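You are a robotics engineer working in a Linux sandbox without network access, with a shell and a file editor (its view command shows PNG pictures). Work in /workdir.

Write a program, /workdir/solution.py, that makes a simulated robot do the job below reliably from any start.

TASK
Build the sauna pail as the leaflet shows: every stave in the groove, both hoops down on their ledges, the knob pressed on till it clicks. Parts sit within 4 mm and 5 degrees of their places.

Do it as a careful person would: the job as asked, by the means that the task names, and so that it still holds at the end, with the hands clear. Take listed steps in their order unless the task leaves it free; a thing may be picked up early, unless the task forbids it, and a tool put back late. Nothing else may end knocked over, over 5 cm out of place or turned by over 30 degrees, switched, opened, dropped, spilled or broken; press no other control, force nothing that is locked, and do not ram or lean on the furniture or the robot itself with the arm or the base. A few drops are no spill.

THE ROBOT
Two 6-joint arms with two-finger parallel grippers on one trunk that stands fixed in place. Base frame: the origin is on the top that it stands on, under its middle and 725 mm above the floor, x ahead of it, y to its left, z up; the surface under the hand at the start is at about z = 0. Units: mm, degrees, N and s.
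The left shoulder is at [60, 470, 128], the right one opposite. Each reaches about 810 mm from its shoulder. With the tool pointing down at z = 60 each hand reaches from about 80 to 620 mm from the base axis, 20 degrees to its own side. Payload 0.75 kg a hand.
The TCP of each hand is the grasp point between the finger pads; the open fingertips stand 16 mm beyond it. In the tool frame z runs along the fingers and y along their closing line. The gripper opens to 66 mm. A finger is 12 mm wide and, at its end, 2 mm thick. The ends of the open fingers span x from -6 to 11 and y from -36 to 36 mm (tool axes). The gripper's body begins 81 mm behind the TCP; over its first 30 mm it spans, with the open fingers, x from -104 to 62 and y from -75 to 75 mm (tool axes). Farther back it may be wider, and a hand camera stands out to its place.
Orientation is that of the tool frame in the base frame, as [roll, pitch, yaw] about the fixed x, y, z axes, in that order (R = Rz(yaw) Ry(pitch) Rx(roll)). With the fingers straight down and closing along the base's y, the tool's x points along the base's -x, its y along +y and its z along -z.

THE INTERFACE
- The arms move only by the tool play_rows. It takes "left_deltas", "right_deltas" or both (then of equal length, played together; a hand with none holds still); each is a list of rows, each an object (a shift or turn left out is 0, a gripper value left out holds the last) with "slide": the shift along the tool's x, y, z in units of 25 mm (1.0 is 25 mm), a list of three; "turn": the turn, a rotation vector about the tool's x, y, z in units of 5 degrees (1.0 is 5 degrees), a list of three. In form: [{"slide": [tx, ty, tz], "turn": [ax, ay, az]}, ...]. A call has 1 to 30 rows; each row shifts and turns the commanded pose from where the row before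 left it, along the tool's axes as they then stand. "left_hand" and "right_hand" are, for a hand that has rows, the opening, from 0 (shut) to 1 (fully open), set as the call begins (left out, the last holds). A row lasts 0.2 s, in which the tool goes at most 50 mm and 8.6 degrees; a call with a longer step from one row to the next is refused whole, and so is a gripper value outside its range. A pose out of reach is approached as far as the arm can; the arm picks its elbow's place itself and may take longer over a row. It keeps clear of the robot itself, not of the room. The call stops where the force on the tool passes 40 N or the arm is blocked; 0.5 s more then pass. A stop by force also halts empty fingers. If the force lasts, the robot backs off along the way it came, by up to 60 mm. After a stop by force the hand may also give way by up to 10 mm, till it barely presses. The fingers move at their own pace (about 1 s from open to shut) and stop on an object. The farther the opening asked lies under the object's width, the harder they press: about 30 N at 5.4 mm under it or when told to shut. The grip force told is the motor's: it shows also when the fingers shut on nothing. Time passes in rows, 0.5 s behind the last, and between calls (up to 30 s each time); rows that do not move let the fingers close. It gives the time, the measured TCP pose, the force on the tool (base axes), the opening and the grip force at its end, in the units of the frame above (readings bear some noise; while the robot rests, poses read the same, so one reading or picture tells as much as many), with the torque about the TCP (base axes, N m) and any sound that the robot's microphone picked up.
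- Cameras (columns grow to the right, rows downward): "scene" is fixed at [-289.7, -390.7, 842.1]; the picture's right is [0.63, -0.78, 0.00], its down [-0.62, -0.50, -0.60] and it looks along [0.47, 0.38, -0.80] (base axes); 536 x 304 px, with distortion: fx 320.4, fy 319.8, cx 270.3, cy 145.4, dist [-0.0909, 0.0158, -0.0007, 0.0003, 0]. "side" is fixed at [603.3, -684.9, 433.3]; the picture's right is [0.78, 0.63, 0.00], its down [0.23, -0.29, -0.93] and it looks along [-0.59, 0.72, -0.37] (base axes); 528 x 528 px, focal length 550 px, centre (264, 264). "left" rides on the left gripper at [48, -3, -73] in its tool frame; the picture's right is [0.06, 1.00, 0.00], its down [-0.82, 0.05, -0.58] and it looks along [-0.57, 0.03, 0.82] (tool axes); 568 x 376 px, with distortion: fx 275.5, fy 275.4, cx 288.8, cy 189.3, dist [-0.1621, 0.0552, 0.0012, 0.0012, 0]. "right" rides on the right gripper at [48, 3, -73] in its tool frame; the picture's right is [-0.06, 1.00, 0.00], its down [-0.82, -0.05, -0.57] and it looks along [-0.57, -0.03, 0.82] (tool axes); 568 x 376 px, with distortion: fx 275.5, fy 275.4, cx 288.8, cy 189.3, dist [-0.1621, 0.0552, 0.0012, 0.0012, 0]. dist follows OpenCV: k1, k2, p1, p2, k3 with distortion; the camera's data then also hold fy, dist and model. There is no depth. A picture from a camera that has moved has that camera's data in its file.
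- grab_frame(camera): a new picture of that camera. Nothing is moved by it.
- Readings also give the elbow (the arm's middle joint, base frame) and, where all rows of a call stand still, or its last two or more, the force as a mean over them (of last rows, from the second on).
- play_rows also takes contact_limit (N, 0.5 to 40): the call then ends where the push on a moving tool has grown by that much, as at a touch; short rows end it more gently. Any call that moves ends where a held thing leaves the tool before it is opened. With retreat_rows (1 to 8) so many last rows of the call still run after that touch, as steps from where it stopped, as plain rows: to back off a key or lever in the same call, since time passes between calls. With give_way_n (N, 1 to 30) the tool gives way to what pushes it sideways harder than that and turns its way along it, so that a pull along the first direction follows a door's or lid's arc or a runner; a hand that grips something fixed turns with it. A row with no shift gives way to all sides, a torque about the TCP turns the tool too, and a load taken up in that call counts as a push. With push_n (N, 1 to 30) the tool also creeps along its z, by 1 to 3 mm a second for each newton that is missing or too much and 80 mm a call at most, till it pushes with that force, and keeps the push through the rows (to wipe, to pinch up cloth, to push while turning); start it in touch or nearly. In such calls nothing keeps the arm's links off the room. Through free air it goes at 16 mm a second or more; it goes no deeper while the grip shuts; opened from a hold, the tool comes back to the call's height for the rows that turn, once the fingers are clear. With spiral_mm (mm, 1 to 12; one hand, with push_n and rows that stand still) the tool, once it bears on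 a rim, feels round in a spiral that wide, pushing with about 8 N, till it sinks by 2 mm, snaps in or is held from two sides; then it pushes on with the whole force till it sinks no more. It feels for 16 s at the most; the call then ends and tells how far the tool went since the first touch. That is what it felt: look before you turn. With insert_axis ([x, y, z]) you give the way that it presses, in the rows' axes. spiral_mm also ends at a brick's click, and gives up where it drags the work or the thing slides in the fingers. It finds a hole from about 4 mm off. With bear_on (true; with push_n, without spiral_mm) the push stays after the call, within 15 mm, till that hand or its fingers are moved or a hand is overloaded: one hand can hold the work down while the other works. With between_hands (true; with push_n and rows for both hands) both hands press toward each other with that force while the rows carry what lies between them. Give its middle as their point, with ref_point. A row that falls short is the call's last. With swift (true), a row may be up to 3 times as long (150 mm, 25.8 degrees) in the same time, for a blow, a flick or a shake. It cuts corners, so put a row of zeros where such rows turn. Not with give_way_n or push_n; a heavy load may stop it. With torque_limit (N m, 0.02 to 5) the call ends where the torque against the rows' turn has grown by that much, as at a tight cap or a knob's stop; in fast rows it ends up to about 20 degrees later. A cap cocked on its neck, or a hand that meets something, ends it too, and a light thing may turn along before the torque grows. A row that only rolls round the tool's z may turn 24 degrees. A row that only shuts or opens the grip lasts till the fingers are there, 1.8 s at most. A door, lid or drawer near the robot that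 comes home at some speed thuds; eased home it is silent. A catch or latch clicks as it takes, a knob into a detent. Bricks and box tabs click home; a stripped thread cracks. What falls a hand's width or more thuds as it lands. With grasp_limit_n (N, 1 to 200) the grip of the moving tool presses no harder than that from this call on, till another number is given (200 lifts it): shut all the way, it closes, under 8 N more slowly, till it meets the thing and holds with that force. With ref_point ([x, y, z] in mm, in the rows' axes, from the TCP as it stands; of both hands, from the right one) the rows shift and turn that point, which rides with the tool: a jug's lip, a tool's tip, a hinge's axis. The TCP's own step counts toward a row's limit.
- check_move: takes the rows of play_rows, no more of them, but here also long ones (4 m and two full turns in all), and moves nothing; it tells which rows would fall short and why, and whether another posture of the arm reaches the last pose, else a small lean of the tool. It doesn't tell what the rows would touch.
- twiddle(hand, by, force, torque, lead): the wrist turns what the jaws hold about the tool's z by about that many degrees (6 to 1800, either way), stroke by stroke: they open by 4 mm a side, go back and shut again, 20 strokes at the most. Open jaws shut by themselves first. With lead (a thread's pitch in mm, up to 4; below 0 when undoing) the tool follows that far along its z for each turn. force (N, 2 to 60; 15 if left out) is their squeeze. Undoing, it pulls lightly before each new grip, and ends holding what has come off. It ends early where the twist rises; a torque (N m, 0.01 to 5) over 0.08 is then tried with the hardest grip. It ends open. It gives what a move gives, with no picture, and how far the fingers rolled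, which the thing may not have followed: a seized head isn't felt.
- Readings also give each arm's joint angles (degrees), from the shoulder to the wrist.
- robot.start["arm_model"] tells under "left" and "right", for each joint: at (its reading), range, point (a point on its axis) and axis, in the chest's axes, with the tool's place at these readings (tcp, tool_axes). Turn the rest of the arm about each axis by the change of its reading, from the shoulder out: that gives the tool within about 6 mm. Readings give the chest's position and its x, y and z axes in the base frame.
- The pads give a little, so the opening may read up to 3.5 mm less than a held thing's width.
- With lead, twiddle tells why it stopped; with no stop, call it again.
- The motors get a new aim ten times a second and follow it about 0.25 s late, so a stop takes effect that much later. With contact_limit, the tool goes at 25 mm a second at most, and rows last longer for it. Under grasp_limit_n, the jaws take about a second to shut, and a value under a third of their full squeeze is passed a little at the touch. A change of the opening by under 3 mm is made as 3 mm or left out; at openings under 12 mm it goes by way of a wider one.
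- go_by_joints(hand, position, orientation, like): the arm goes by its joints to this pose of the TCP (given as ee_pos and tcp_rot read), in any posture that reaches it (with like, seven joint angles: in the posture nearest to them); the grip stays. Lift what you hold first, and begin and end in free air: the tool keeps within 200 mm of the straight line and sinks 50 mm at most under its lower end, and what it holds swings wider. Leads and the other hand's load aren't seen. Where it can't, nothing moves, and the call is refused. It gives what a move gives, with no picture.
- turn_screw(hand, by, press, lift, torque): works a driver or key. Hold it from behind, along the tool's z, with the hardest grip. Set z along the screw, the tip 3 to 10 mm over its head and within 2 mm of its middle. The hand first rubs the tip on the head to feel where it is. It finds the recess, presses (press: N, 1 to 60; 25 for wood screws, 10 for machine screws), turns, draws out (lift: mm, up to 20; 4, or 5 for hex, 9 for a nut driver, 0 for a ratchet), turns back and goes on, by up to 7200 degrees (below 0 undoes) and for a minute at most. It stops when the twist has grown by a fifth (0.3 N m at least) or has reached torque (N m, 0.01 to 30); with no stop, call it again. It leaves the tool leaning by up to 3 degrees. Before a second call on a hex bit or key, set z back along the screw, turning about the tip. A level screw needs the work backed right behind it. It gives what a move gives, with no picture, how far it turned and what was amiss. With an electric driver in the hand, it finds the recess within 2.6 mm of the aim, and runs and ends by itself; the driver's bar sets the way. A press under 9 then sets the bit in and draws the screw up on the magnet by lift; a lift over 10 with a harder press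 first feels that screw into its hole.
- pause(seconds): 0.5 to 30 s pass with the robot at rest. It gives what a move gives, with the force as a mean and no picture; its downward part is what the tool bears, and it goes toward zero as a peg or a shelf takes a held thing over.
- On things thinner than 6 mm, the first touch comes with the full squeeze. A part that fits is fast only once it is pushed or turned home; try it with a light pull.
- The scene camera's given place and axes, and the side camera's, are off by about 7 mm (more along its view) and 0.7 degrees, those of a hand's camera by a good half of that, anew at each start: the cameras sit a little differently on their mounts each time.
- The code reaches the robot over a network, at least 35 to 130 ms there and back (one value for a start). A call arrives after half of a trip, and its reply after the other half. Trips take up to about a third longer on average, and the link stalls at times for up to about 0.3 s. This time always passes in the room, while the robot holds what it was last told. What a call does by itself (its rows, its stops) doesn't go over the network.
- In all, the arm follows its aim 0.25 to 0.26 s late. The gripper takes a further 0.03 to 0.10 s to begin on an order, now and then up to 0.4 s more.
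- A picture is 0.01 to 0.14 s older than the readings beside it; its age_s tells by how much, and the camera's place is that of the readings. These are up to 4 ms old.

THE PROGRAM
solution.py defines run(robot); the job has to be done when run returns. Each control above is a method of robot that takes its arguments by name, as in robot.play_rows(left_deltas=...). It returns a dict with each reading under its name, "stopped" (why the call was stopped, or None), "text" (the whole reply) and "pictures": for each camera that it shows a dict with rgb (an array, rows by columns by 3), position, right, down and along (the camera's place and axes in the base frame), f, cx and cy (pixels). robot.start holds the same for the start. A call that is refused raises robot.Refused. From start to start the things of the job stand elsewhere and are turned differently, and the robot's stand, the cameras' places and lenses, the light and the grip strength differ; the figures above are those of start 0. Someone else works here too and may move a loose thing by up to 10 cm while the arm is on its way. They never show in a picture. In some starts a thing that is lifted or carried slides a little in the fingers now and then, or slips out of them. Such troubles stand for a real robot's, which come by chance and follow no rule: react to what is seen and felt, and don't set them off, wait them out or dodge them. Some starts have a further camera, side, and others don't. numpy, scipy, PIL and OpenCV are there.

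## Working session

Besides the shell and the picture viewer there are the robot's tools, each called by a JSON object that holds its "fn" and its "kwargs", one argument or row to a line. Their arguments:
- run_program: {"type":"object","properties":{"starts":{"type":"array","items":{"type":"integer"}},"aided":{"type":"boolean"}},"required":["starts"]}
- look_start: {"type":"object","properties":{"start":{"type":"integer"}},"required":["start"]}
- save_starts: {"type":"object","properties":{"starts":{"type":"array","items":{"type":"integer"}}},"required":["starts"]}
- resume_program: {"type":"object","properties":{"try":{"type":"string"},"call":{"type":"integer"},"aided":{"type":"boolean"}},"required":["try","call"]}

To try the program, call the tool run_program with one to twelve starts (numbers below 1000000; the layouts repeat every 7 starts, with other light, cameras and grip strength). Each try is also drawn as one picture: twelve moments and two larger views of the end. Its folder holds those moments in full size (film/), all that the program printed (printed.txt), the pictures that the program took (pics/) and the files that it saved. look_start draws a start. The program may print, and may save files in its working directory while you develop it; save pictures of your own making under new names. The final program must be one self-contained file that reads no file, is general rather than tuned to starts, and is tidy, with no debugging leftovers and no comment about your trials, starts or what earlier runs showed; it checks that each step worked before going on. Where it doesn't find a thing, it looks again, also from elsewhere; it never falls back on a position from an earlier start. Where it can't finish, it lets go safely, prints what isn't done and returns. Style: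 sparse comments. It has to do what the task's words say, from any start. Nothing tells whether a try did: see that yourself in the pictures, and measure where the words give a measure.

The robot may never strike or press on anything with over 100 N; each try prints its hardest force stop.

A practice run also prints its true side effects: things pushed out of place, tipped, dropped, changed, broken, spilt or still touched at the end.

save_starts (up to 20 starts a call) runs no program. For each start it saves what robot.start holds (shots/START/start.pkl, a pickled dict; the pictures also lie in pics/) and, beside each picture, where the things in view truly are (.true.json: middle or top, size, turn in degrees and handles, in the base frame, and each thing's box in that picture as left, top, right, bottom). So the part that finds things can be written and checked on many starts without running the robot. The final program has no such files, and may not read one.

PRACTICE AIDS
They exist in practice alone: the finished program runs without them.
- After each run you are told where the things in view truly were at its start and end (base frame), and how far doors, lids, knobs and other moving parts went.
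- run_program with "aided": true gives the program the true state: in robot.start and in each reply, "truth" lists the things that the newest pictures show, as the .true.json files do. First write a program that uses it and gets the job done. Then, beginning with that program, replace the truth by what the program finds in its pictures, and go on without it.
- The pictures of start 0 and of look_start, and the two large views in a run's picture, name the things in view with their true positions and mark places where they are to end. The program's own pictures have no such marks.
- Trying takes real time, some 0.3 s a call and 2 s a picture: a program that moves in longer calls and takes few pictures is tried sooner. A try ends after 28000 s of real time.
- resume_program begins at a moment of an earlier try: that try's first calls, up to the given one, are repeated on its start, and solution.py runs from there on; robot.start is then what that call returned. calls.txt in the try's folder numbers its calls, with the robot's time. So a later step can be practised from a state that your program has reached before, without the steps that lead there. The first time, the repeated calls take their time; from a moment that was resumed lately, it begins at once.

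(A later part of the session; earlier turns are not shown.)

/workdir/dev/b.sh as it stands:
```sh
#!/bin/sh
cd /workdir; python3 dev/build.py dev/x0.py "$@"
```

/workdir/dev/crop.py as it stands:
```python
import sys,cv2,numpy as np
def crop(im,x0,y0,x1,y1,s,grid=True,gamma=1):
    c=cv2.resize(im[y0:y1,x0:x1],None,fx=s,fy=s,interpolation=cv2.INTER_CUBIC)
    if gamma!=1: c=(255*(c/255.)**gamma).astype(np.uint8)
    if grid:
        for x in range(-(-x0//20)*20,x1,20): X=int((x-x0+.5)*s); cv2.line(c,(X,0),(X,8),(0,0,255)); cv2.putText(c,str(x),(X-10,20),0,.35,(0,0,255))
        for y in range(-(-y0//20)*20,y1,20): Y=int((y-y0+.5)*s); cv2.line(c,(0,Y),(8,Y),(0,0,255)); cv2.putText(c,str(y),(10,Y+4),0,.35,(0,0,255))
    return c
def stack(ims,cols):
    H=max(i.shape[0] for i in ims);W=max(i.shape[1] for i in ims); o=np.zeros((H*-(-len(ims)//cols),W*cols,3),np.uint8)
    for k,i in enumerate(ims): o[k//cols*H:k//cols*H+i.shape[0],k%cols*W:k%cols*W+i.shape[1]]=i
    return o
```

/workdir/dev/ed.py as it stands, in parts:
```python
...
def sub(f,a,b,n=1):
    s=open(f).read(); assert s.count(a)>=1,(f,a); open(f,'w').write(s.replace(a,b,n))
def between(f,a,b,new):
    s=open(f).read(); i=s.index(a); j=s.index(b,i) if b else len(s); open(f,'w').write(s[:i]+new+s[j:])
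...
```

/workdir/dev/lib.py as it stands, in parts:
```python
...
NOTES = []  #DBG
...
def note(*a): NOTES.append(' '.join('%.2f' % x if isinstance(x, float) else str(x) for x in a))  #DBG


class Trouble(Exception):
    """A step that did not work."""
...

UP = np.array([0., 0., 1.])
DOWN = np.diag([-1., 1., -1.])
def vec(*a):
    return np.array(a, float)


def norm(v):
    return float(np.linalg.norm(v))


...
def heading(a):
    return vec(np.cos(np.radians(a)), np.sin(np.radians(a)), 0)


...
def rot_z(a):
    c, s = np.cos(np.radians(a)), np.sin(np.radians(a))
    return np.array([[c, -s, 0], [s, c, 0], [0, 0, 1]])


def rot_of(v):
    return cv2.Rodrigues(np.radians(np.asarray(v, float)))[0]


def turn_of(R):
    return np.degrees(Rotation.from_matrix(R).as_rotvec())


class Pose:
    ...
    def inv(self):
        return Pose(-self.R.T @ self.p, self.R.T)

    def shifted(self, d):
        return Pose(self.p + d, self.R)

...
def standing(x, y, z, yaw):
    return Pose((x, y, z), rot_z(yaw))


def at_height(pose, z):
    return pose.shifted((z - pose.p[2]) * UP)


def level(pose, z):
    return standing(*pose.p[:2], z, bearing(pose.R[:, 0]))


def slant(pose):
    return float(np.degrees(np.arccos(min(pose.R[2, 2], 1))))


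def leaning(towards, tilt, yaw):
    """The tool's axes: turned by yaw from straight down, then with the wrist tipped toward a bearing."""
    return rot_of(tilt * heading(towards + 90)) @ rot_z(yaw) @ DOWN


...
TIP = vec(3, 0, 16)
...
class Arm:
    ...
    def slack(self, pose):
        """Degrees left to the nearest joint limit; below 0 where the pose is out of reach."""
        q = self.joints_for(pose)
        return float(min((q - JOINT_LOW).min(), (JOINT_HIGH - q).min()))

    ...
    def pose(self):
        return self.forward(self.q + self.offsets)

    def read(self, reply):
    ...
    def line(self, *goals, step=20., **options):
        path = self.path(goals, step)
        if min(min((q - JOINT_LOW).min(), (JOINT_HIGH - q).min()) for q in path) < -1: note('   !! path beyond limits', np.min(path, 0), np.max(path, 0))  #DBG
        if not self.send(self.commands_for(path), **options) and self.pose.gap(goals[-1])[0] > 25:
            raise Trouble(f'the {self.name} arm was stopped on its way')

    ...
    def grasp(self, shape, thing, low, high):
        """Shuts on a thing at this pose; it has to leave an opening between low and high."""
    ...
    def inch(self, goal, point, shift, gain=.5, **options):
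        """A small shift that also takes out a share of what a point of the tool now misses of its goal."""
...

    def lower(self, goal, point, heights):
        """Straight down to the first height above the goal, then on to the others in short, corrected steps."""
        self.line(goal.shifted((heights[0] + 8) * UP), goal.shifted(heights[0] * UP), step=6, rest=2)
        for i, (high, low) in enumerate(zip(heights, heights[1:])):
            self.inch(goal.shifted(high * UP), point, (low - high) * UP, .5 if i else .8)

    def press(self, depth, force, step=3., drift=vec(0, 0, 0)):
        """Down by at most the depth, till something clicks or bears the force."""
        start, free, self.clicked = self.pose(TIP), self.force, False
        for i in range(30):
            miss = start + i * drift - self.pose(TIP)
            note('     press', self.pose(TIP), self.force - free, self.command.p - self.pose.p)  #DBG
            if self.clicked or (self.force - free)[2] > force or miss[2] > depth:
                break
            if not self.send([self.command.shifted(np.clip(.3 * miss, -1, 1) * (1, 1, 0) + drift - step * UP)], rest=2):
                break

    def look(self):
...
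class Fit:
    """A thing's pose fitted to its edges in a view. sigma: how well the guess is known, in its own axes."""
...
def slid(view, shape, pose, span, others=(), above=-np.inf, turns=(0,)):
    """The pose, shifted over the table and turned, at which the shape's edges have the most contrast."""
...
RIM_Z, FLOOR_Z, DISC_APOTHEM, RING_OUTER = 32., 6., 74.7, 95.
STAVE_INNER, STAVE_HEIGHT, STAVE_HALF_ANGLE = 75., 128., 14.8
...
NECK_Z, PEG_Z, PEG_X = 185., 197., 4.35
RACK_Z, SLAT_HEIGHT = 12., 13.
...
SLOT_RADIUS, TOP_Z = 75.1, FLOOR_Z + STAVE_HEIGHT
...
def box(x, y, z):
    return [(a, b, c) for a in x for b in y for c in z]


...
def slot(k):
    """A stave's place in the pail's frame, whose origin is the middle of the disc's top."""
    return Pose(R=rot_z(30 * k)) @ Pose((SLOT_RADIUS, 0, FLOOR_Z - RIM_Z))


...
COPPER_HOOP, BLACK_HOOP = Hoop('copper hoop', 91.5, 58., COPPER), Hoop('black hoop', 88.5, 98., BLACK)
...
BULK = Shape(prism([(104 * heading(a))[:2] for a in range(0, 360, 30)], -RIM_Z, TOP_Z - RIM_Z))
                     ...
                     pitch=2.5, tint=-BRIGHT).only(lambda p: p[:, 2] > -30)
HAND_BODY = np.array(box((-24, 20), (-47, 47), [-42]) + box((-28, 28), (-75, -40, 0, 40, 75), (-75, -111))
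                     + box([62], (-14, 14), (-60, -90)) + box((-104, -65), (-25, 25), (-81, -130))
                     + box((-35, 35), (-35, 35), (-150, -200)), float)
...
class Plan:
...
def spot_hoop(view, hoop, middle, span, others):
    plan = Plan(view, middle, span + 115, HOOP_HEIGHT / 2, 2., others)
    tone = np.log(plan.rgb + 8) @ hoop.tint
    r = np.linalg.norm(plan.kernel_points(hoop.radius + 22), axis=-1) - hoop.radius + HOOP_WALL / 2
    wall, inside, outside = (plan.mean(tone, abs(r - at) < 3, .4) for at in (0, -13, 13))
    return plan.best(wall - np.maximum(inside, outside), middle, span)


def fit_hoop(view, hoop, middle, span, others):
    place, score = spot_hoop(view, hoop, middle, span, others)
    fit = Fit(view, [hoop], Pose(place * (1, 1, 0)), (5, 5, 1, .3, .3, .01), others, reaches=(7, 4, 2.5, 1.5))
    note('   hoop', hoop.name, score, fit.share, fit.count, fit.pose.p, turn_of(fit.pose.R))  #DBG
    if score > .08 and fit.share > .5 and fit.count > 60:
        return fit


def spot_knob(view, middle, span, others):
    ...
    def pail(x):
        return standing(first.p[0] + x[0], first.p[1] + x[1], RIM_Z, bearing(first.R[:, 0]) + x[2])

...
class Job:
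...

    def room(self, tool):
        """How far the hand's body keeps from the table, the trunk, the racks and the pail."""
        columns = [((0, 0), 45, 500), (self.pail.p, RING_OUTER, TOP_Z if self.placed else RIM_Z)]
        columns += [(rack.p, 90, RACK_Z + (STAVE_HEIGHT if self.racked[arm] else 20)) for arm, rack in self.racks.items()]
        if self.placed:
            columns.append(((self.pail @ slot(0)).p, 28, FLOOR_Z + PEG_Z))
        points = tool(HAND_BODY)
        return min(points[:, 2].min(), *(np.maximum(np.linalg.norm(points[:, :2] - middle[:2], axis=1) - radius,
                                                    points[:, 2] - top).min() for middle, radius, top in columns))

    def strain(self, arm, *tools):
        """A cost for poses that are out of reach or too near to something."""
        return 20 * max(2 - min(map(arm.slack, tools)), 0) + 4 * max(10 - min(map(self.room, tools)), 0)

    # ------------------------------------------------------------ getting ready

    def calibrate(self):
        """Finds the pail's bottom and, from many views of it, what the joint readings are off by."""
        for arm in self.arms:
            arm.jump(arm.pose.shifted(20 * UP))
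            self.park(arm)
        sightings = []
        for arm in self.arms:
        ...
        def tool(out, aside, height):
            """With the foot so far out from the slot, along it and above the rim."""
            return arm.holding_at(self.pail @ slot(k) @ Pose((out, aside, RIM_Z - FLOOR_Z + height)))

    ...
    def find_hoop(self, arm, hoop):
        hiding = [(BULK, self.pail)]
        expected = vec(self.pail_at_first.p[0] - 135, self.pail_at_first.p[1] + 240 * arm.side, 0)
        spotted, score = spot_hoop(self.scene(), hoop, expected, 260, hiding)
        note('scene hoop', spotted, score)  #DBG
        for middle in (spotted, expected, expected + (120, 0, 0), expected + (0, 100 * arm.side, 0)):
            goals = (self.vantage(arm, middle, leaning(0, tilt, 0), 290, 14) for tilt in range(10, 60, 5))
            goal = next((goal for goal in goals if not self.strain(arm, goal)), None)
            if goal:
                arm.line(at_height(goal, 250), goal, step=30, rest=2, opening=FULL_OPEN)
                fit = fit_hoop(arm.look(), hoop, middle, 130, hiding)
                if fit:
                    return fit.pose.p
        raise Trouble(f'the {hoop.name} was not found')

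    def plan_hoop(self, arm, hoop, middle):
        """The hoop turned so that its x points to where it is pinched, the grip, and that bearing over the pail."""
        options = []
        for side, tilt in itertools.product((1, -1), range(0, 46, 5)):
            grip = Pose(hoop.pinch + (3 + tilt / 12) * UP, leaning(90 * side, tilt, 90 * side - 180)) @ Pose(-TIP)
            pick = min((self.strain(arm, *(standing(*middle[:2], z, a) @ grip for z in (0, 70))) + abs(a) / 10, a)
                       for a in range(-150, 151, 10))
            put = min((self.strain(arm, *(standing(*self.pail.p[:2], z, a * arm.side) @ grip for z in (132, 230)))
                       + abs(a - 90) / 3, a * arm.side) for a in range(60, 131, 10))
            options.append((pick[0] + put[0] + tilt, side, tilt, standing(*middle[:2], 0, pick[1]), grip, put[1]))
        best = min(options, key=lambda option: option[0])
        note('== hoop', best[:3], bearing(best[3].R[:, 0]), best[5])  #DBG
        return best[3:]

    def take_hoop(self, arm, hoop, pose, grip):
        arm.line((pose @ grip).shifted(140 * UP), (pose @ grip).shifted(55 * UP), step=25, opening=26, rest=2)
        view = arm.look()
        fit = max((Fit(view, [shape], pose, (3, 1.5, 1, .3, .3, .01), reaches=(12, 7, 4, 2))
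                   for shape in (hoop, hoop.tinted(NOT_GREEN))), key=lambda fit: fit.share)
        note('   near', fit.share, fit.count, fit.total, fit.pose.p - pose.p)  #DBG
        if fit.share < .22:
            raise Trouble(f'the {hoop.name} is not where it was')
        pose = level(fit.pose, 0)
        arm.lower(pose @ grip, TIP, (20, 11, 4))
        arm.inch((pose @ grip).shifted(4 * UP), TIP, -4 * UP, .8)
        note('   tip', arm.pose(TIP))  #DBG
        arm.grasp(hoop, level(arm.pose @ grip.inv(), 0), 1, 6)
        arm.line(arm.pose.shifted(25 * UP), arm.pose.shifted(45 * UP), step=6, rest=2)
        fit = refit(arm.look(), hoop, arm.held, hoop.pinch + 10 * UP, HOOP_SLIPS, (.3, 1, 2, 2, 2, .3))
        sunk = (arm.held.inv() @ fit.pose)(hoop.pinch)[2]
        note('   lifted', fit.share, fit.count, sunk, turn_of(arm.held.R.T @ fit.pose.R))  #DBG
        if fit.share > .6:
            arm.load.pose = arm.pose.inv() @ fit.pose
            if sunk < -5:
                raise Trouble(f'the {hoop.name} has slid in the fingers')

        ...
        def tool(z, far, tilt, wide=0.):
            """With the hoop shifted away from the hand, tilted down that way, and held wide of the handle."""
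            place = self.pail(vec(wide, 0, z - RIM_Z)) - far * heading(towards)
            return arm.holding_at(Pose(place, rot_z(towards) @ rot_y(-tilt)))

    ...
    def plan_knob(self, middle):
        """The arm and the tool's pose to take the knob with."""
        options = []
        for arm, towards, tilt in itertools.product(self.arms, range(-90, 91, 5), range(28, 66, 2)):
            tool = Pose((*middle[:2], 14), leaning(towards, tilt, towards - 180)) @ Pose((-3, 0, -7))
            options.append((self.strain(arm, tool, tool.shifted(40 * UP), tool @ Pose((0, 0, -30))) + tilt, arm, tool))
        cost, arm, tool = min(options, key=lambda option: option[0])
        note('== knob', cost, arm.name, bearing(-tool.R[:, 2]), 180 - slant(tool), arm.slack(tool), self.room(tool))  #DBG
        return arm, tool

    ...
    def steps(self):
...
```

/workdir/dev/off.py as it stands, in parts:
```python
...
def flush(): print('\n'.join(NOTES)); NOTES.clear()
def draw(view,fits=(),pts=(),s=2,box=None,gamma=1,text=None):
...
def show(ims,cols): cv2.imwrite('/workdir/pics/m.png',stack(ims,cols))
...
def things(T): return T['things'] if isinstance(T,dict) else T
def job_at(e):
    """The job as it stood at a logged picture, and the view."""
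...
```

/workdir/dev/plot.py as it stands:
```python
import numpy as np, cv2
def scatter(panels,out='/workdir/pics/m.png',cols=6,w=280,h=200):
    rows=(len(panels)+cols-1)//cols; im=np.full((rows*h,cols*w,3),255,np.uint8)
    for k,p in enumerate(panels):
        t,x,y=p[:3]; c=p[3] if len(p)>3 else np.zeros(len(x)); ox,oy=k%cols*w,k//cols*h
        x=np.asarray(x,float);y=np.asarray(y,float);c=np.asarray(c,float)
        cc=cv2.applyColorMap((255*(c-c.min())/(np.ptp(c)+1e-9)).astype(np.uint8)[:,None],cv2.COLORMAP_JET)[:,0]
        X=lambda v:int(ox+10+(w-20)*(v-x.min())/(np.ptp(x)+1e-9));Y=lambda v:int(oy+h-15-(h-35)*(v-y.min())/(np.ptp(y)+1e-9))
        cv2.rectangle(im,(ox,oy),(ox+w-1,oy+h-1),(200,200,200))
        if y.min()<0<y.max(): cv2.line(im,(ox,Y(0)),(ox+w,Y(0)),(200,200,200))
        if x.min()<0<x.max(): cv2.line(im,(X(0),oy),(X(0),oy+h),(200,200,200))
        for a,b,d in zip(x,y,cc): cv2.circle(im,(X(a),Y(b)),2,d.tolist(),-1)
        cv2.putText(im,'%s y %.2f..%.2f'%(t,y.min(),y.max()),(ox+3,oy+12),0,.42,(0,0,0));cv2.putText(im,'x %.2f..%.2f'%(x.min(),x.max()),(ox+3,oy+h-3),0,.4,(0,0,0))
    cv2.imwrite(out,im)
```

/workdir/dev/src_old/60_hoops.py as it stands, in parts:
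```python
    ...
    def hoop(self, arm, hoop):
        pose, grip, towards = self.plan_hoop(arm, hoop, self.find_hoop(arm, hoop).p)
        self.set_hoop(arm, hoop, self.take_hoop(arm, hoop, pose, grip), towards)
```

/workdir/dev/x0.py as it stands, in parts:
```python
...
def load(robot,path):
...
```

View /workdir/pics/m.png

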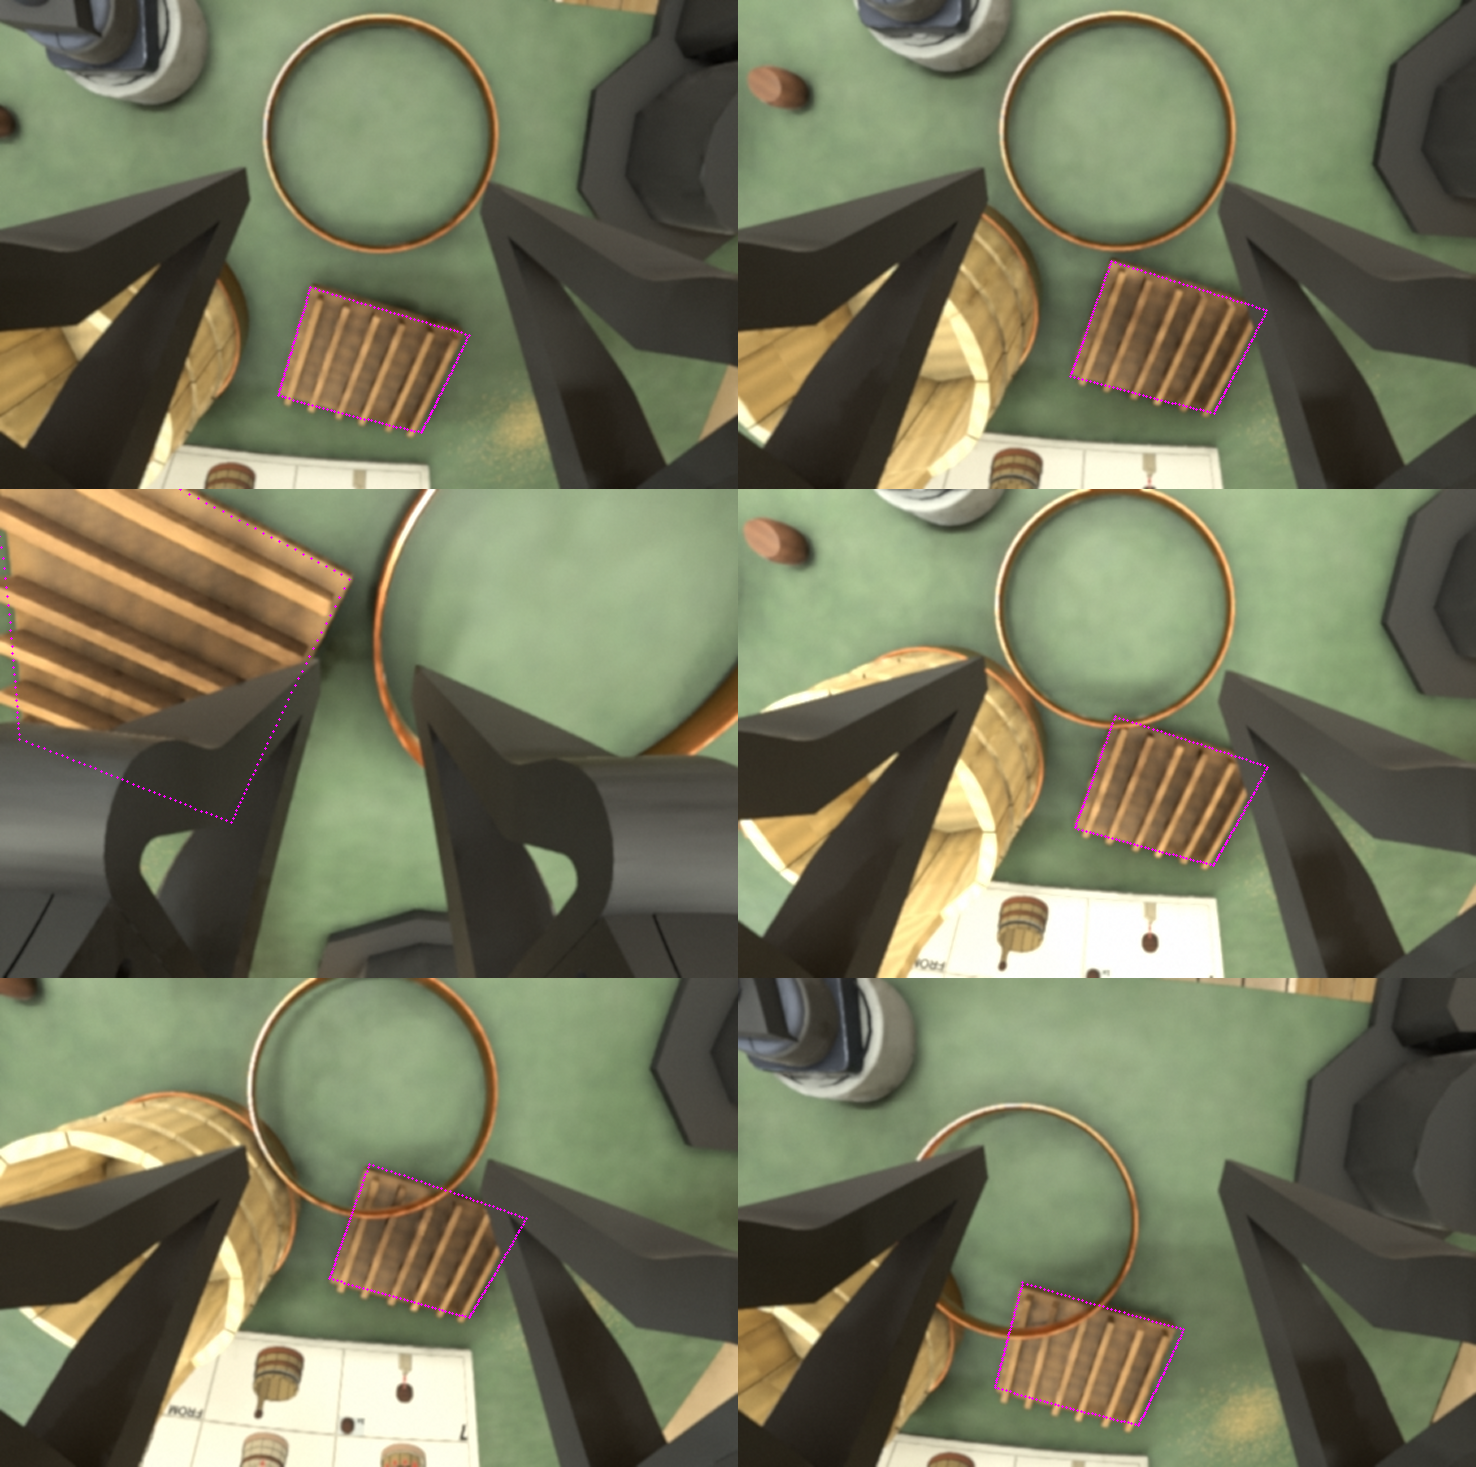

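```bash
cd /workdir; python3 - <<'E'
import re,glob,numpy as np
z=[]
for f in glob.glob('runs/03[57]_*/notes.txt'):
    N=open(f).read().split('\n')
    for i,l in enumerate(N):
        if l.startswith('     inch'):
            v=[float(x) for x in re.findall(r'-?\d+\.?\d*(?:e-?\d+)?',l)]
            z.append(v[5])
            if v[5]>3.5: print(f[5:17],i,l.strip()[:60],'|',N[i+1].strip()[:40])
print(np.percentile(z,[0,1,50,99,100]),len(z))
E
grep -h "hoop copper\|hoop black" runs/03[57]_*/notes.txt | awk '{print $2,$4,$5,$6,$(NF-4),$(NF-3)}' | sort | cut -c1-60 | column -c 200
```

```text
035_start10/ 96 inch [-0.   -0.   -8.47] -> [ 1.95 -2.65  8.37] [-0.74 -0.55 | pic 284 left call 129
035_start10/ 109 inch [-0.  -0.  -8.5] -> [ 2.01 -2.71  8.22] [-1.02 -0.67  0 | pic 309 left call 140
035_start10/ 121 inch [-0.   -0.   -5.89] -> [ 0.35 -0.26  5.17] [-0.09 -0.27 | pic 332 left call 150
035_start10/ 133 inch [-0.  -0.  -5.2] -> [ 0.85 -1.3   5.22] [-0.35 -0.36  0 | pic 355 left call 160
035_start10/ 146 inch [-0.   -0.   -8.67] -> [ 1.45 -2.28  8.58] [-1.   -0.42 | pic 380 left call 171
035_start10/ 158 inch [-0.  -0.  -7.6] -> [ 0.41 -0.5   3.79] [-0.4  -0.3  -0 | pic 403 left call 181
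035_start10/ 170 inch [-0.   -0.   -6.09] -> [ 0.84 -0.37  3.72] [-0.28 -0.24 | pic 426 left call 191
035_start10/ 182 inch [-0.   -0.   -5.83] -> [ 0.77 -0.95  5.71] [-0.36 -0.04 | pic 449 left call 201
035_start10/ 216 inch [-0.   -0.   -5.92] -> [0.18 0.21 4.12] [-0.3  -0.29  0 | pic 530 left call 238
035_start10/ 229 inch [-0.   -0.   -8.31] -> [ 1.88 -1.89  8.38] [-1.11 -0.62 | pic 555 left call 249
035_start10/ 242 inch [-0.   -0.   -8.33] -> [ 1.88 -2.65  8.22] [-1.1  -0.72 | pic 580 left call 260
035_start10/ 254 inch [-0.   -0.   -5.89] -> [ 0.15 -1.03  5.88] [-0.06 -0.26 | pic 603 left call 270
035_start10/ 266 inch [-0.   -0.   -6.41] -> [-0.27 -0.87  3.51] [-0.33  0.02 | pic 626 left call 280
035_start10/ 278 inch [-0.   -0.   -6.76] -> [ 0.86 -0.37  3.91] [-0.15 -0.09 | pic 649 left call 290
035_start10/ 288 inch [-0.  -0.  -2.5] -> [-0.18 -0.64  4.53] [-0.52 -0.3  -0 | at rim [ 0.82 -0.59  6.03]
035_start10/ 290 inch [-0.   -0.   -9.93] -> [ 1.49 -3.22  9.78] [-1.58 -0.86 | pic 672 left call 300
035_start10/ 303 inch [-0.   -0.   -8.27] -> [ 2.34 -1.92  8.22] [-1.05 -0.72 | pic 697 left call 311
035_start10/ 315 inch [-0.   -0.   -5.87] -> [ 0.94 -2.01  5.6 ] [-0.72 -0.66 | pic 721 left call 322
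035_start10/ 325 inch [-0.   -0.   -4.37] -> [ 0.91 -0.87  4.26] [-0.12 -0.44 | pic 739 left call 330
035_start10/ 335 inch [-0.   -0.   -4.55] -> [ 1.   -1.01  4.22] [-0.1  -0.46 | pic 757 left call 338
035_start10/ 368 inch [-0.   -0.   -5.58] -> [0.15 0.45 3.56] [-0.17  0.1  -0 | pic 836 left call 374
035_start10/ 380 inch [-0.   -0.   -4.96] -> [ 0.75 -0.35  3.51] [-0.32 -0.02 | pic 859 left call 384
035_start10/ 392 inch [-0.  -0.  -5.8] -> [ 0.55 -0.39  3.58] [-0.3  -0.23 -0 | pic 882 left call 394
035_start10/ 405 inch [-0.   -0.   -8.52] -> [ 1.37 -1.77  8.35] [-0.89 -0.62 | pic 907 left call 405
035_start10/ 418 inch [-0.  -0.  -8.2] -> [ 1.8  -1.59  8.18] [-0.97 -0.49  0 | pic 932 left call 416
035_start10/ 431 inch [-0.   -0.   -8.52] -> [ 1.48 -1.28  8.23] [-0.95 -0.47 | pic 957 left call 427
035_start10/ 444 inch [-0.  -0.  -8.1] -> [ 1.62 -2.38  7.92] [-1.11 -0.76  0 | pic 982 left call 438
035_start10/ 457 inch [-0.   -0.   -8.14] -> [ 1.42 -2.43  8.08] [-1.04 -0.68 | pic 1007 left call 449
035_start10/ 491 inch [-0.   -0.   -7.24] -> [0.94 0.01 3.53] [-0.17 -0.07 -0 | pic 1090 left call 487
035_start10/ 504 inch [-0.   -0.   -8.36] -> [ 1.61 -2.88  8.22] [-1.12 -0.63 | pic 1115 left call 498
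035_start10/ 517 inch [-0.   -0.   -8.14] -> [ 1.11 -2.76  7.99] [-1.24 -0.61 | pic 1140 left call 509
035_start10/ 530 inch [-0.   -0.   -8.17] -> [ 0.88 -1.25  8.01] [-0.92 -0.55 | pic 1165 left call 520
035_start10/ 542 inch [-0.  -0.  -5.9] -> [-0.71 -0.69  3.55] [-0.   -0.1  -0 | pic 1188 left call 530
035_start10/ 555 inch [-0.   -0.   -7.88] -> [ 1.21 -2.61  7.74] [-0.86 -0.48 | pic 1213 left call 541
035_start10/ 568 inch [-0.   -0.   -8.08] -> [ 0.35 -1.82  7.95] [-0.83 -0.36 | pic 1238 left call 552
035_start10/ 581 inch [-0.   -0.   -7.77] -> [ 1.08 -1.5   7.72] [-0.56 -0.65 | pic 1263 left call 563
037_start28/ 156 inch [-0.   -0.   -8.56] -> [ 0.27 -4.3   8.27] [-1.22 -0.26 | pic 395 left call 168
037_start28/ 529 inch [-0. -0. -4.] -> [2.99 0.81 5.66] [ 0.5  -0.48 -0.44] | depth 0.35
037_start22/ 356 inch [-0.   -0.   -5.66] -> [-0.53  2.46  3.62] [ 0.47 -0.09 | pic 839 right call 360
037_start22/ 502 inch [-0. -0. -4.] -> [-0.32 -0.37  6.46] [ 1.05 -0.34 -0.05 | depth -0.46
037_start22/ 510 inch [-0. -0. -4.] -> [0.23 0.58 6.54] [ 0.84 -0.27  0.12] | depth -0.54
037_start22/ 518 inch [-0. -0. -4.] -> [-0.21  0.52  6.53] [ 0.86 -0.41 -0.23 | depth -0.53
037_start22/ 526 inch [-0. -0. -4.] -> [-0.77 -0.07  6.47] [ 0.5  -0.06  0.   | depth -0.47
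037_start22/ 534 inch [-0. -0. -4.] -> [-0.13  0.97  6.5 ] [ 0.88 -0.37  0.14 | depth -0.50
037_start22/ 542 inch [-0. -0. -4.] -> [ 0.22 -0.35  6.55] [ 0.4  -0.07 -0.02 | depth -0.55
037_start22/ 568 inch [-0. -0. -4.] -> [0.62 0.27 6.36] [ 0.77 -0.37  0.01] | depth -0.36
037_start22/ 576 inch [-0. -0. -4.] -> [-0.19  0.65  6.53] [ 0.73 -0.33 -0.1  | depth -0.53
037_start22/ 584 inch [-0. -0. -4.] -> [-1.03 -0.24  6.54] [ 0.73 -0.41 -0.12 | depth -0.54
037_start22/ 592 inch [-0. -0. -4.] -> [0.67 0.37 6.46] [ 0.44 -0.28  0.26] | depth -0.46
037_start22/ 600 inch [-0. -0. -4.] -> [-0.35  0.59  6.59] [ 0.85 -0.46  0.44 | depth -0.59
037_start22/ 608 inch [-0. -0. -4.] -> [-0.06  0.49  6.51] [ 0.77 -0.22 -0.34 | depth -0.51
037_start22/ 634 inch [-0. -0. -4.] -> [-0.14  0.57  6.52] [ 0.68 -0.33  0.08 | depth -0.52
037_start22/ 642 inch [-0. -0. -4.] -> [0.35 0.4  6.56] [ 0.75 -0.39 -0.32] | depth -0.56
037_start22/ 650 inch [-0. -0. -4.] -> [0.88 0.9  6.48] [ 1.17 -0.65  0.15] | depth -0.48
037_start22/ 658 inch [-0. -0. -4.] -> [0.16 0.07 6.48] [ 0.54 -0.2   0.27] | depth -0.48
037_start22/ 666 inch [-0. -0. -4.] -> [-0.55  0.29  6.46] [ 1.01 -0.51 -0.36 | depth -0.46
037_start22/ 674 inch [-0. -0. -4.] -> [ 0.06 -0.28  6.48] [ 0.68 -0.28 -0.12 | depth -0.48
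037_start22/ 700 inch [-0. -0. -4.] -> [ 0.28 -0.29  6.56] [ 0.75 -0.39  0.19 | depth -0.56
037_start22/ 708 inch [-0. -0. -4.] -> [ 0.16 -0.75  6.61] [ 0.68 -0.35 -0.03 | depth -0.61
037_start22/ 716 inch [-0. -0. -4.] -> [0.95 0.18 6.54] [ 0.88 -0.54 -0.19] | depth -0.54
037_start22/ 724 inch [-0. -0. -4.] -> [ 0.61 -0.26  6.31] [ 0.52 -0.24  0.15 | depth -0.31
037_start22/ 732 inch [-0. -0. -4.] -> [0.19 0.23 6.51] [ 0.96 -0.44  0.33] | depth -0.51
037_start22/ 740 inch [-0. -0. -4.] -> [ 0.15 -0.06  6.33] [ 0.55 -0.26  0.02 | depth -0.33
037_start29/ 406 inch [-0. -0. -9.] -> [-0.37 -1.89  6.44] [-0.93 -0.25  0.18 | inch [-0. -0. -7.] -> [-1.15 -2.89 10.52
037_start29/ 407 inch [-0. -0. -7.] -> [-1.15 -2.89 10.52] [-1.46 -0.46  0.07 | !! left ['stopped in row 2 (left hand): 
037_start29/ 409 inch [-0. -0. -4.] -> [-2.44 -3.53 12.41] [-1.88 -0.62  0.02 | tip [183.02 145.91  15.41]
037_start29/ 426 inch [-0. -0. -9.] -> [ 1.9  -4.28 11.9 ] [-1.88 -1.09  0.32 | !! left ['stopped in row 2 (left hand): 
037_start29/ 428 inch [-0. -0. -7.] -> [ 2.   -4.65 19.02] [-2.3  -1.17  0.59 | !! left ['stopped in row 3 (left hand): 
037_start29/ 430 inch [-0. -0. -4.] -> [ 2.2  -5.14 22.71] [-3.92 -2.11  0.98 | tip [202.08 144.14  25.71]
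037_start27/ 491 inch [-0. -0. -4.] -> [1.4  3.43 6.37] [ 1.02 -0.53  0.13] | depth -0.37
037_start27/ 499 inch [-0. -0. -4.] -> [0.72 3.49 6.25] [ 0.89 -0.65  0.25] | depth -0.25
037_start27/ 507 inch [-0. -0. -4.] -> [1.33 3.41 6.34] [ 1.05 -0.68  0.5 ] | depth -0.34
037_start27/ 515 inch [-0. -0. -4.] -> [1.11 2.33 6.17] [ 0.61 -0.45  0.28] | depth -0.17
037_start27/ 523 inch [-0. -0. -4.] -> [0.87 3.66 6.31] [ 0.66 -0.4   0.39] | depth -0.31
037_start27/ 531 inch [-0. -0. -4.] -> [1.73 2.93 6.41] [ 0.63 -0.25  0.23] | depth -0.41
037_start27/ 557 inch [-0. -0. -4.] -> [1.33 2.79 6.4 ] [ 0.58 -0.54  0.41] | depth -0.40
037_start27/ 565 inch [-0. -0. -4.] -> [1.26 3.   6.48] [ 0.85 -0.4   0.51] | depth -0.48
037_start27/ 573 inch [-0. -0. -4.] -> [1.61 2.64 6.32] [ 0.83 -0.34  0.11] | depth -0.32
037_start27/ 581 inch [-0. -0. -4.] -> [0.82 1.68 6.15] [ 0.5  -0.26  0.06] | depth -0.15
037_start27/ 589 inch [-0. -0. -4.] -> [1.38 2.88 6.41] [ 0.94 -0.35  0.23] | depth -0.41
037_start27/ 597 inch [-0. -0. -4.] -> [2.42 2.15 6.06] [ 0.75 -0.34 -0.31] | depth -0.06
037_start27/ 623 inch [-0. -0. -4.] -> [1.8  2.55 6.18] [ 0.75 -0.26  0.08] | depth -0.18
037_start27/ 631 inch [-0. -0. -4.] -> [2.32 2.82 6.2 ] [ 1.01 -0.39 -0.27] | depth -0.20
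037_start27/ 639 inch [-0. -0. -4.] -> [1.93 2.59 6.49] [ 0.93 -0.59  0.03] | depth -0.49
037_start27/ 647 inch [-0. -0. -4.] -> [1.29 2.94 6.23] [ 0.68 -0.38  0.2 ] | depth -0.23
037_start27/ 655 inch [-0. -0. -4.] -> [0.97 1.92 6.44] [ 0.6  -0.28  0.26] | depth -0.44
037_start27/ 663 inch [-0. -0. -4.] -> [1.41 3.04 6.11] [ 0.63 -0.27  0.24] | depth -0.11
037_start27/ 689 inch [-0. -0. -4.] -> [1.7  3.27 6.11] [ 1.03 -0.33  0.17] | depth -0.11
037_start27/ 697 inch [-0. -0. -4.] -> [2.34 2.86 6.3 ] [ 0.93 -0.53  0.31] | depth -0.30
037_start27/ 705 inch [-0. -0. -4.] -> [1.78 2.   6.22] [ 0.85 -0.39 -0.06] | depth -0.22
037_start27/ 713 inch [-0. -0. -4.] -> [1.   3.28 6.21] [ 0.69 -0.37  0.36] | depth -0.21
037_start27/ 721 inch [-0. -0. -4.] -> [1.42 2.81 6.09] [ 0.95 -0.28  0.33] | depth -0.09
037_start27/ 729 inch [-0. -0. -4.] -> [1.08 3.   6.28] [ 0.76 -0.45  0.46] | depth -0.28
035_start9/n 223 inch [-0.  -0.  -8.3] -> [-1.61 -6.31  7.67] [-0.95  0.11  0 | pic 520 left call 227
035_start9/n 236 inch [-0.   -0.   -5.81] -> [-1.83 -1.82  3.91] [-0.26  0.12 | pic 544 left call 237
035_start9/n 249 inch [-0.   -0.   -6.86] -> [-0.19 -4.62  7.  ] [-0.71  0.01 | pic 568 left call 247
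035_start9/n 263 inch [-0.   -0.   -8.43] -> [-1.74 -5.2   8.42] [-1.05  0.34 | pic 594 left call 258
035_start9/n 276 inch [-0.   -0.   -6.57] -> [-0.   -4.42  7.07] [-0.87  0.06 | pic 618 left call 268
035_start9/n 289 inch [-0. -0. -7.] -> [ 0.55 -4.38  7.04] [-0.95 -0.07  0.76 | pic 642 left call 278
035_start9/n 302 inch [-0.   -0.   -6.68] -> [-0.34 -4.43  6.89] [-0.84  0.17 | pic 666 left call 288
035_start9/n 337 inch [-0.   -0.   -5.98] -> [-0.32 -2.91  3.75] [-0.4   0.08 | pic 746 left call 324
037_start24/ 304 inch [-0.  -0.  -2.5] -> [0.64 0.33 3.78] [-0.46  0.04  0.37 | at rim [1.06 0.46 5.28]
[-3.38   -1.8427  0.16    7.232  22.71  ] 2574bash: column: command not found
```

```bash
cd /workdir/dev; cp -r src src_038; python3 - <<'E'
from ed import *
between(F,"def fit_hoop(view, hoop, middle, span, others):","def spot_knob(",'''def fit_hoop(view, hoop, middle, span, others):
    """The hoop lying flat or, where that fits poorly, with one side up on something."""
    place = spot_hoop(view, hoop, middle, span, others)[0] * (1, 1, 0)
    fit = Fit(view, [hoop], Pose(place), (5, 5, 1, .3, .3, .01), others, reaches=(7, 4, 2.5, 1.5))
    fit.pose = level(fit.pose, 0)
    note('   hoop', hoop.name, fit.share, fit.count, fit.pose.p)  #DBG
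    if fit.share < .82:
        for tilt, towards in itertools.product((8, 18, 30, 45), range(0, 360, 30)):
            guess = Pose(place + hoop.radius * np.sin(np.radians(tilt)) * UP, rot_of(tilt * heading(towards)))
            askew = Fit(view, [hoop], slid(view, hoop, guess, 25 + tilt, others), (5, 5, 3, 4, 4, .01), others, reaches=(6, 4, 2.5, 1.5))
            grounded = abs(askew.pose.p[2] - hoop.radius * np.sin(np.radians(slant(askew.pose)))) < 8
            if grounded and askew.share > fit.share + .04 * (slant(fit.pose) == 0):
                fit = askew
        note('   askew', fit.share, fit.count, fit.pose.p, turn_of(fit.pose.R))  #DBG
    if fit.share > .55 and fit.count > 60:
        return fit


''')
E
./b.sh; cat > t_h.py <<'E'
from off import *
import time
L=pickle.load(open('/workdir/runs/037_start29/log.pkl','rb'))
ims=[]
for n in (923,975,1027,1032,1037,1042):
    J,arm,v=job_at(L[n]); t=time.time()
    f=fit_hoop(v,COPPER_HOOP,vec(140,140,0) if n<1042 else vec(60,320,0),130,[(BULK,J.pail)]); print(n,time.time()-t); flush()
    ims.append(draw(v,[f] if f else [],s=1.2))
show(ims,2)
E
python3 t_h.py; sed -n 1,20p ed.py; grep -h "hoop copper\|hoop black" ../runs/03[57]_*/notes.txt | awk '{printf "%s %s; ",substr($2,1,1),$5}'
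```

```text
923 0.15708088874816895
   hoop copper hoop 0.86 157 [ 96.94 137.63   0.  ]
975 3.364095687866211
   hoop copper hoop 0.79 130 [114.2  132.62   0.  ]
   askew 0.79 130 [114.2  132.62   0.  ] [ 0.  0. -0.]
1027 3.0760650634765625
   hoop copper hoop 0.46 64 [143.39 138.04   0.  ]
   askew 0.83 121 [144.48 140.33  15.82] [-10.47  -5.26  -0.05]
1032 2.5625545978546143
   hoop copper hoop 0.45 75 [143.9 137.9   0. ]
   askew 0.72 101 [145.44 139.89  14.7 ] [-10.24  -3.46   0.24]
1037 2.369206428527832
   hoop copper hoop 0.44 49 [145.42 141.71   0.  ]
   askew 0.78 88 [143.17 139.89  13.22] [-8.87 -9.63 -0.62]
1042 2.4377493858337402
   hoop copper hoop 0.00 0 [  5. 359.   0.]
   askew 0.07 14 [ 47.51 314.86  45.23] [-26.01   1.36  -0.36]
import os; os.chdir('/workdir/dev/src')
def sub(f,a,b,n=1):
    s=open(f).read(); assert s.count(a)>=1,(f,a); open(f,'w').write(s.replace(a,b,n))
def between(f,a,b,new):
    s=open(f).read(); i=s.index(a); j=s.index(b,i) if b else len(s); open(f,'w').write(s[:i]+new+s[j:])
H,A,V,S,F,C,O,K,R='00_head.py 10_arm.py 20_view.py 30_shapes.py 40_find.py 50_cell.py 60_hoops.py 70_knob.py 90_run.py'.split()
c 0.82; b 1.00; c 0.79; b 1.00; b 1.00; c 0.97; b 1.00; b 1.00; b 1.00; b 1.00; c 0.97; b 1.00; b 1.00; b 1.00; b 1.00; c 0.85; b 0.92; b 0.84; c 0.94; b 1.00; c 0.95; b 1.00; c 0.83; b 0.99; c 0.83; b 1.00; c 0.89; b 1.00; c 0.90; b 1.00; c 0.84; b 1.00; c 1.00; b 1.00; c 0.93; c 0.86; c 0.79; c 0.46; c 0.45; c 0.43; c 0.00; c 0.89; c 0.72; b 0.98; 
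```

```bash
cd /workdir/dev; python3 - <<'E'
from ed import *
between(F,"def fit_hoop(view, hoop, middle, span, others):","def spot_knob(",'''def fit_hoop(view, hoop, middle, span, others):
    """The hoop's pose: lying flat or, where that fits poorly, with one side up on something."""
    def lowest(tilt):
        return hoop.radius * np.sin(np.radians(tilt))

    place = spot_hoop(view, hoop, middle, span, others)[0] * (1, 1, 0)
    fit = flat = Fit(view, [hoop], Pose(place), (5, 5, 1, .3, .3, .01), others, reaches=(7, 4, 2.5, 1.5))
    note('   hoop', hoop.name, fit.share, fit.count, fit.pose.p)  #DBG
    for tilt, towards in itertools.product((8, 18, 30, 45) if flat.share < .8 else (), range(0, 360, 30)):
        guess = slid(view, hoop, Pose(place + lowest(tilt) * UP, rot_of(tilt * heading(towards))), 25 + tilt, others)
        askew = Fit(view, [hoop], guess, (5, 5, 3, 4, 4, .01), others, reaches=(6, 4, 2.5, 1.5))
        if askew.share > max(fit.share, flat.share + .06) and -8 < askew.pose.p[2] - lowest(slant(askew.pose)) < 28:
            fit = askew
    if fit is not flat: note('   askew', fit.share, fit.count, fit.pose.p, turn_of(fit.pose.R))  #DBG
    if fit.share < .55 or fit.count < 60:
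        return None
    return level(fit.pose, 0) if fit.pose.p[2] < 6 else at_height(fit.pose, max(fit.pose.p[2], lowest(slant(fit.pose))))


''')
sub(O,'''                fit = fit_hoop(arm.look(), hoop, middle, 130, hiding)
                if fit:
                    return fit.pose.p
''','''                pose = fit_hoop(arm.look(), hoop, middle, 130, hiding)
                if pose:
                    return pose
''')
between(O,"    def plan_hoop(","        best = min(options",'''    def plan_hoop(self, arm, hoop, pose):
        """The hoop turned so that its x points to where it is pinched, the grip, and that bearing over the pail."""
        options, turned = [], {a: pose @ Pose(R=rot_z(a)) for a in range(-170, 171, 10)}
        for side, tilt in itertools.product((1, -1), range(0, 46, 5)):
            grip = Pose(hoop.pinch + (3 + tilt / 12) * UP, leaning(90 * side, tilt, 90 * side - 180)) @ Pose(-TIP)
            pick = min((self.strain(arm, turned[a] @ grip, turned[a].shifted(70 * UP) @ grip, opening=26) + abs(a) / 10, a)
                       for a in turned)
            put = min((self.strain(arm, *(standing(*self.pail.p[:2], z, a * arm.side) @ grip for z in (132, 230)))
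                       + abs(a - 90) / 3, a * arm.side) for a in range(60, 131, 10))
            options.append((pick[0] + put[0] + tilt, side, tilt, turned[pick[1]], grip, put[1]))
''')
sub(O,'''        pose = level(fit.pose, 0)
        arm.lower(pose @ grip, TIP, (20, 11, 4))
        arm.inch((pose @ grip).shifted(4 * UP), TIP, -4 * UP, .8)
''','''        pose = pose.shifted((fit.pose.p - pose.p) * FLAT)
        arm.lower(pose @ grip, TIP, (20, 11, 4, 0), gain=.7)
''')
sub(O,"arm.grasp(hoop, level(arm.pose @ grip.inv(), 0), 1, 6)","arm.grasp(hoop, pose.shifted(((arm.pose @ grip.inv()).p - pose.p) * FLAT), 1, 6)")
between(A,"    def lower(","    def press(",'''    def lower(self, goal, point, heights, gain=.5):
        """Straight down to the first height above the goal, then on to the others in short, corrected steps."""
        self.line(goal.shifted((heights[0] + 8) * UP), goal.shifted(heights[0] * UP), step=6, rest=2)
        for i, (high, low) in enumerate(zip(heights, heights[1:])):
            self.inch(goal.shifted(high * UP), point, (low - high) * UP, gain if i else .8)
            if (self.pose(point) - goal(point))[2] > low + 5.5:
                raise Trouble(f'the {self.name} hand met something on its way down')

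''')
between(C,"    def room(self, tool):","    # ------------------------------------------------------------ getting ready",'''    def room(self, points):
        """How far the points keep from the trunk, the racks and the pail."""
        columns = [((0, 0), 45, 500), (self.pail.p, RING_OUTER, TOP_Z if self.placed else RIM_Z)]
        if self.placed:
            columns.append(((self.pail @ slot(0)).p, 28, FLOOR_Z + PEG_Z))
        gaps = [np.maximum(np.linalg.norm(points[:, :2] - middle[:2], axis=1) - radius, points[:, 2] - top)
                for middle, radius, top in columns]
        gaps += [(abs(rack.inv()(points)) - (75, 60, STAVE_HEIGHT if self.racked[arm] else SLAT_HEIGHT)).max(1)
                 for arm, rack in self.racks.items()]
        return np.min(gaps)

    def strain(self, arm, *tools, opening=None):
        """A cost for poses that are out of reach or too near to something. With an opening, the fingers count too."""
        body = np.concatenate([tool(HAND_BODY) for tool in tools])
        room = min(self.room(body), body[:, 2].min())
        if opening:
            room = min(room, *(self.room(tool(FINGER_BACKS + np.sign(FINGER_BACKS) * (0, opening / 2, 0))) for tool in tools))
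        return 20 * max(2 - min(map(arm.slack, tools)), 0) + 4 * max(10 - room, 0)

''')
sub(S,"HAND_BODY = ","FINGER_BACKS = np.array(box((-2, 8), (-3, 3), [16]) + box((-8, 11), (-10, 10), [-2]) + box((-16, 15), (-18, 18), [-22]), float)\nHAND_BODY = ")
sub(H,"UP = np.array([0., 0., 1.])","UP, FLAT = np.array([0., 0., 1.]), np.array([1., 1., 0.])")
import glob
for f in glob.glob('*.py'):
    s=open(f).read(); open(f,'w').write(s.replace('* (1, 1, 0)','* FLAT'))
sub(K,"tool @ Pose((0, 0, -30))) + tilt, arm, tool))","tool @ Pose((0, 0, -30)), opening=50) + tilt, arm, tool))")
sub(K,", arm.slack(tool), self.room(tool))",", arm.slack(tool))")
E
./b.sh; cat > t_h.py <<'E'
from off import *
import time
L=pickle.load(open('/workdir/runs/037_start29/log.pkl','rb'))
ims=[]
for n in (904,923,975,1027,1032,1037):
    J,arm,v=job_at(L[n]); t=time.time()
    p=fit_hoop(v,COPPER_HOOP,vec(140,140,0),130,[(BULK,J.pail)]); J.plan_hoop(arm,COPPER_HOOP,p); print(n,time.time()-t); flush()
for r in (21,22,23,24,25,26,27):
    L=pickle.load(open('/workdir/runs/037_start%d/log.pkl'%r,'rb'))
    T=things([e for e in L if e['kind']=='truth'][0]['truth'])
    e=[e for e in L if 'job' in e][-1]; J,arm,v=job_at(e)
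    import re
    for l in open('/workdir/runs/037_start%d/notes.txt'%r):
        if l.startswith(('   hoop copper','   hoop black','   knob 0','   knob 1')) and len(l.split())>9 and '+-' not in l:
            x=[float(a) for a in re.findall(r'-?\d+\.?\d*',l[l.index('['):])]
            if 'knob' in l: J.plan_knob(vec(*x[:3]))
            else: J.plan_hoop(J.left if 'copper' in l else J.right,COPPER_HOOP if 'copper' in l else BLACK_HOOP,Pose((*x[:2],0)))
    print(r,' | '.join(NOTES)); NOTES.clear()
E
python3 t_h.py
```

```text
904 0.35434556007385254
   hoop copper hoop 0.92 166 [ 71.91 191.62  -3.95]
== hoop (0.0, 1, 0) 0.00 90
923 0.3464930057525635
   hoop copper hoop 0.86 157 [ 96.94 137.63  -4.13]
== hoop (4.0, 1, 0) 40.00 90
975 3.704704523086548
   hoop copper hoop 0.79 130 [114.2  132.62   1.31]
== hoop (5.0, 1, 0) 50.00 90
1027 3.1230177879333496
   hoop copper hoop 0.46 64 [143.39 138.04   7.72]
   askew 0.83 121 [144.48 140.33  15.82] [-10.47  -5.26  -0.05]
== hoop (6.0, 1, 0) 59.40 90
1032 3.3033525943756104
   hoop copper hoop 0.45 75 [143.9  137.9    0.87]
   askew 0.72 121 [144.74 139.76  12.61] [-0.47  0.03  0.03]
== hoop (6.0, 1, 0) 60.03 90
1037 2.9927072525024414
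   hoop copper hoop 0.44 49 [145.42 141.71   0.27]
   askew 0.78 88 [143.17 139.89  13.22] [-8.87 -9.63 -0.62]
== hoop (0.0, 1, 0) 0.13 90
21 == hoop (1.0, 1, 0) 10.00 90 | == hoop (23.333333333333332, -1, 20) 0.00 -80 | == knob 50 right -30.00 50.00 2.06
22 == hoop (0.0, 1, 0) 0.00 90 | == hoop (0.0, 1, 0) 0.00 -90 | == knob 28 right -35.00 28.00 2.18 | == knob 28 right -35.00 28.00 2.41 | == knob 28 right -35.00 28.00 2.61 | == knob 28 right -40.00 28.00 2.09
23 == hoop (0.0, 1, 0) 0.00 90 | == hoop (0.0, 1, 0) 0.00 -90 | == knob 39.02 right -35.00 38.00 2.50
24 == hoop (0.0, 1, 0) 0.00 90 | == hoop (0.0, 1, 0) 0.00 -90 | == knob 56.97 right -15.00 52.00 2.14
25 == hoop (0.0, 1, 0) 0.00 90 | == hoop (0.0, 1, 0) 0.00 -90 | == knob 48 right -30.00 48.00 2.68
26 == hoop (0.0, 1, 0) 0.00 90 | == hoop (0.0, 1, 0) 0.00 -90 | == knob 46 right -20.00 46.00 2.15
27 == hoop (19.58660310533272, 1, 15) -10.00 80 | == hoop (10.0, -1, 10) 0.00 -90 | == knob 40 right -30.00 40.00 2.05 | == knob 40 right -30.00 40.00 2.46 | == knob 40 right -35.00 40.00 2.33 | == knob 38 right -30.00 38.00 2.26
```

```bash
cd /workdir/dev; python3 - <<'E'
from ed import *
between(F,"    place = spot_hoop(view, hoop, middle, span, others)[0]","    if fit is not flat",'''    def merit(fit):
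        return fit.share - (fit is not flat) * (.06 + .008 * abs(fit.pose.p[2] - lowest(slant(fit.pose))))

    place = spot_hoop(view, hoop, middle, span, others)[0] * FLAT
    fit = flat = Fit(view, [hoop], Pose(place), (5, 5, 1, .3, .3, .01), others, reaches=(7, 4, 2.5, 1.5))
    note('   hoop', hoop.name, fit.share, fit.count, fit.pose.p)  #DBG
    for tilt, towards in itertools.product((8, 18, 30, 45) if flat.share < .8 else (), range(0, 360, 30)):
        guess = slid(view, hoop, Pose(place + lowest(tilt) * UP, rot_of(tilt * heading(towards))), 25 + tilt, others)
        fit = max(fit, Fit(view, [hoop], guess, (5, 5, 3, 4, 4, .01), others, reaches=(6, 4, 2.5, 1.5)), key=merit)
''')
sub(O,'''opening=26) + abs(a) / 10, a)
                       for a in turned)''','''opening=26)
                        + abs(a) / 10 + turned[a](hoop.pinch)[2], a) for a in turned)''')
E
./b.sh; python3 t_h.py | sed -n 10,22p
```

```text
1027 2.7314484119415283
   hoop copper hoop 0.46 64 [143.39 138.04   7.72]
   askew 0.83 121 [144.48 140.33  15.82] [-10.47  -5.26  -0.05]
== hoop (np.float64(11.196261014516608), 1, 0) 89.47 90
1032 2.856320381164551
   hoop copper hoop 0.45 75 [143.9  137.9    0.87]
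   askew 0.72 101 [145.44 139.89  14.7 ] [-10.24  -3.46   0.24]
== hoop (np.float64(10.105549412815115), 1, 0) 89.93 90
1037 2.4422767162323
   hoop copper hoop 0.44 49 [145.42 141.71   0.27]
   askew 0.80 90 [143.24 140.    13.05] [-9.42 -9.48 -0.24]
== hoop (np.float64(17.268138033876106), 1, 0) 79.03 90
21 == hoop (np.float64(1.0), 1, 0) 10.00 90 | == hoop (np.float64(23.333333333333332), -1, 20) 0.00 -80 | == knob 50 right -30.00 50.00 2.06
```

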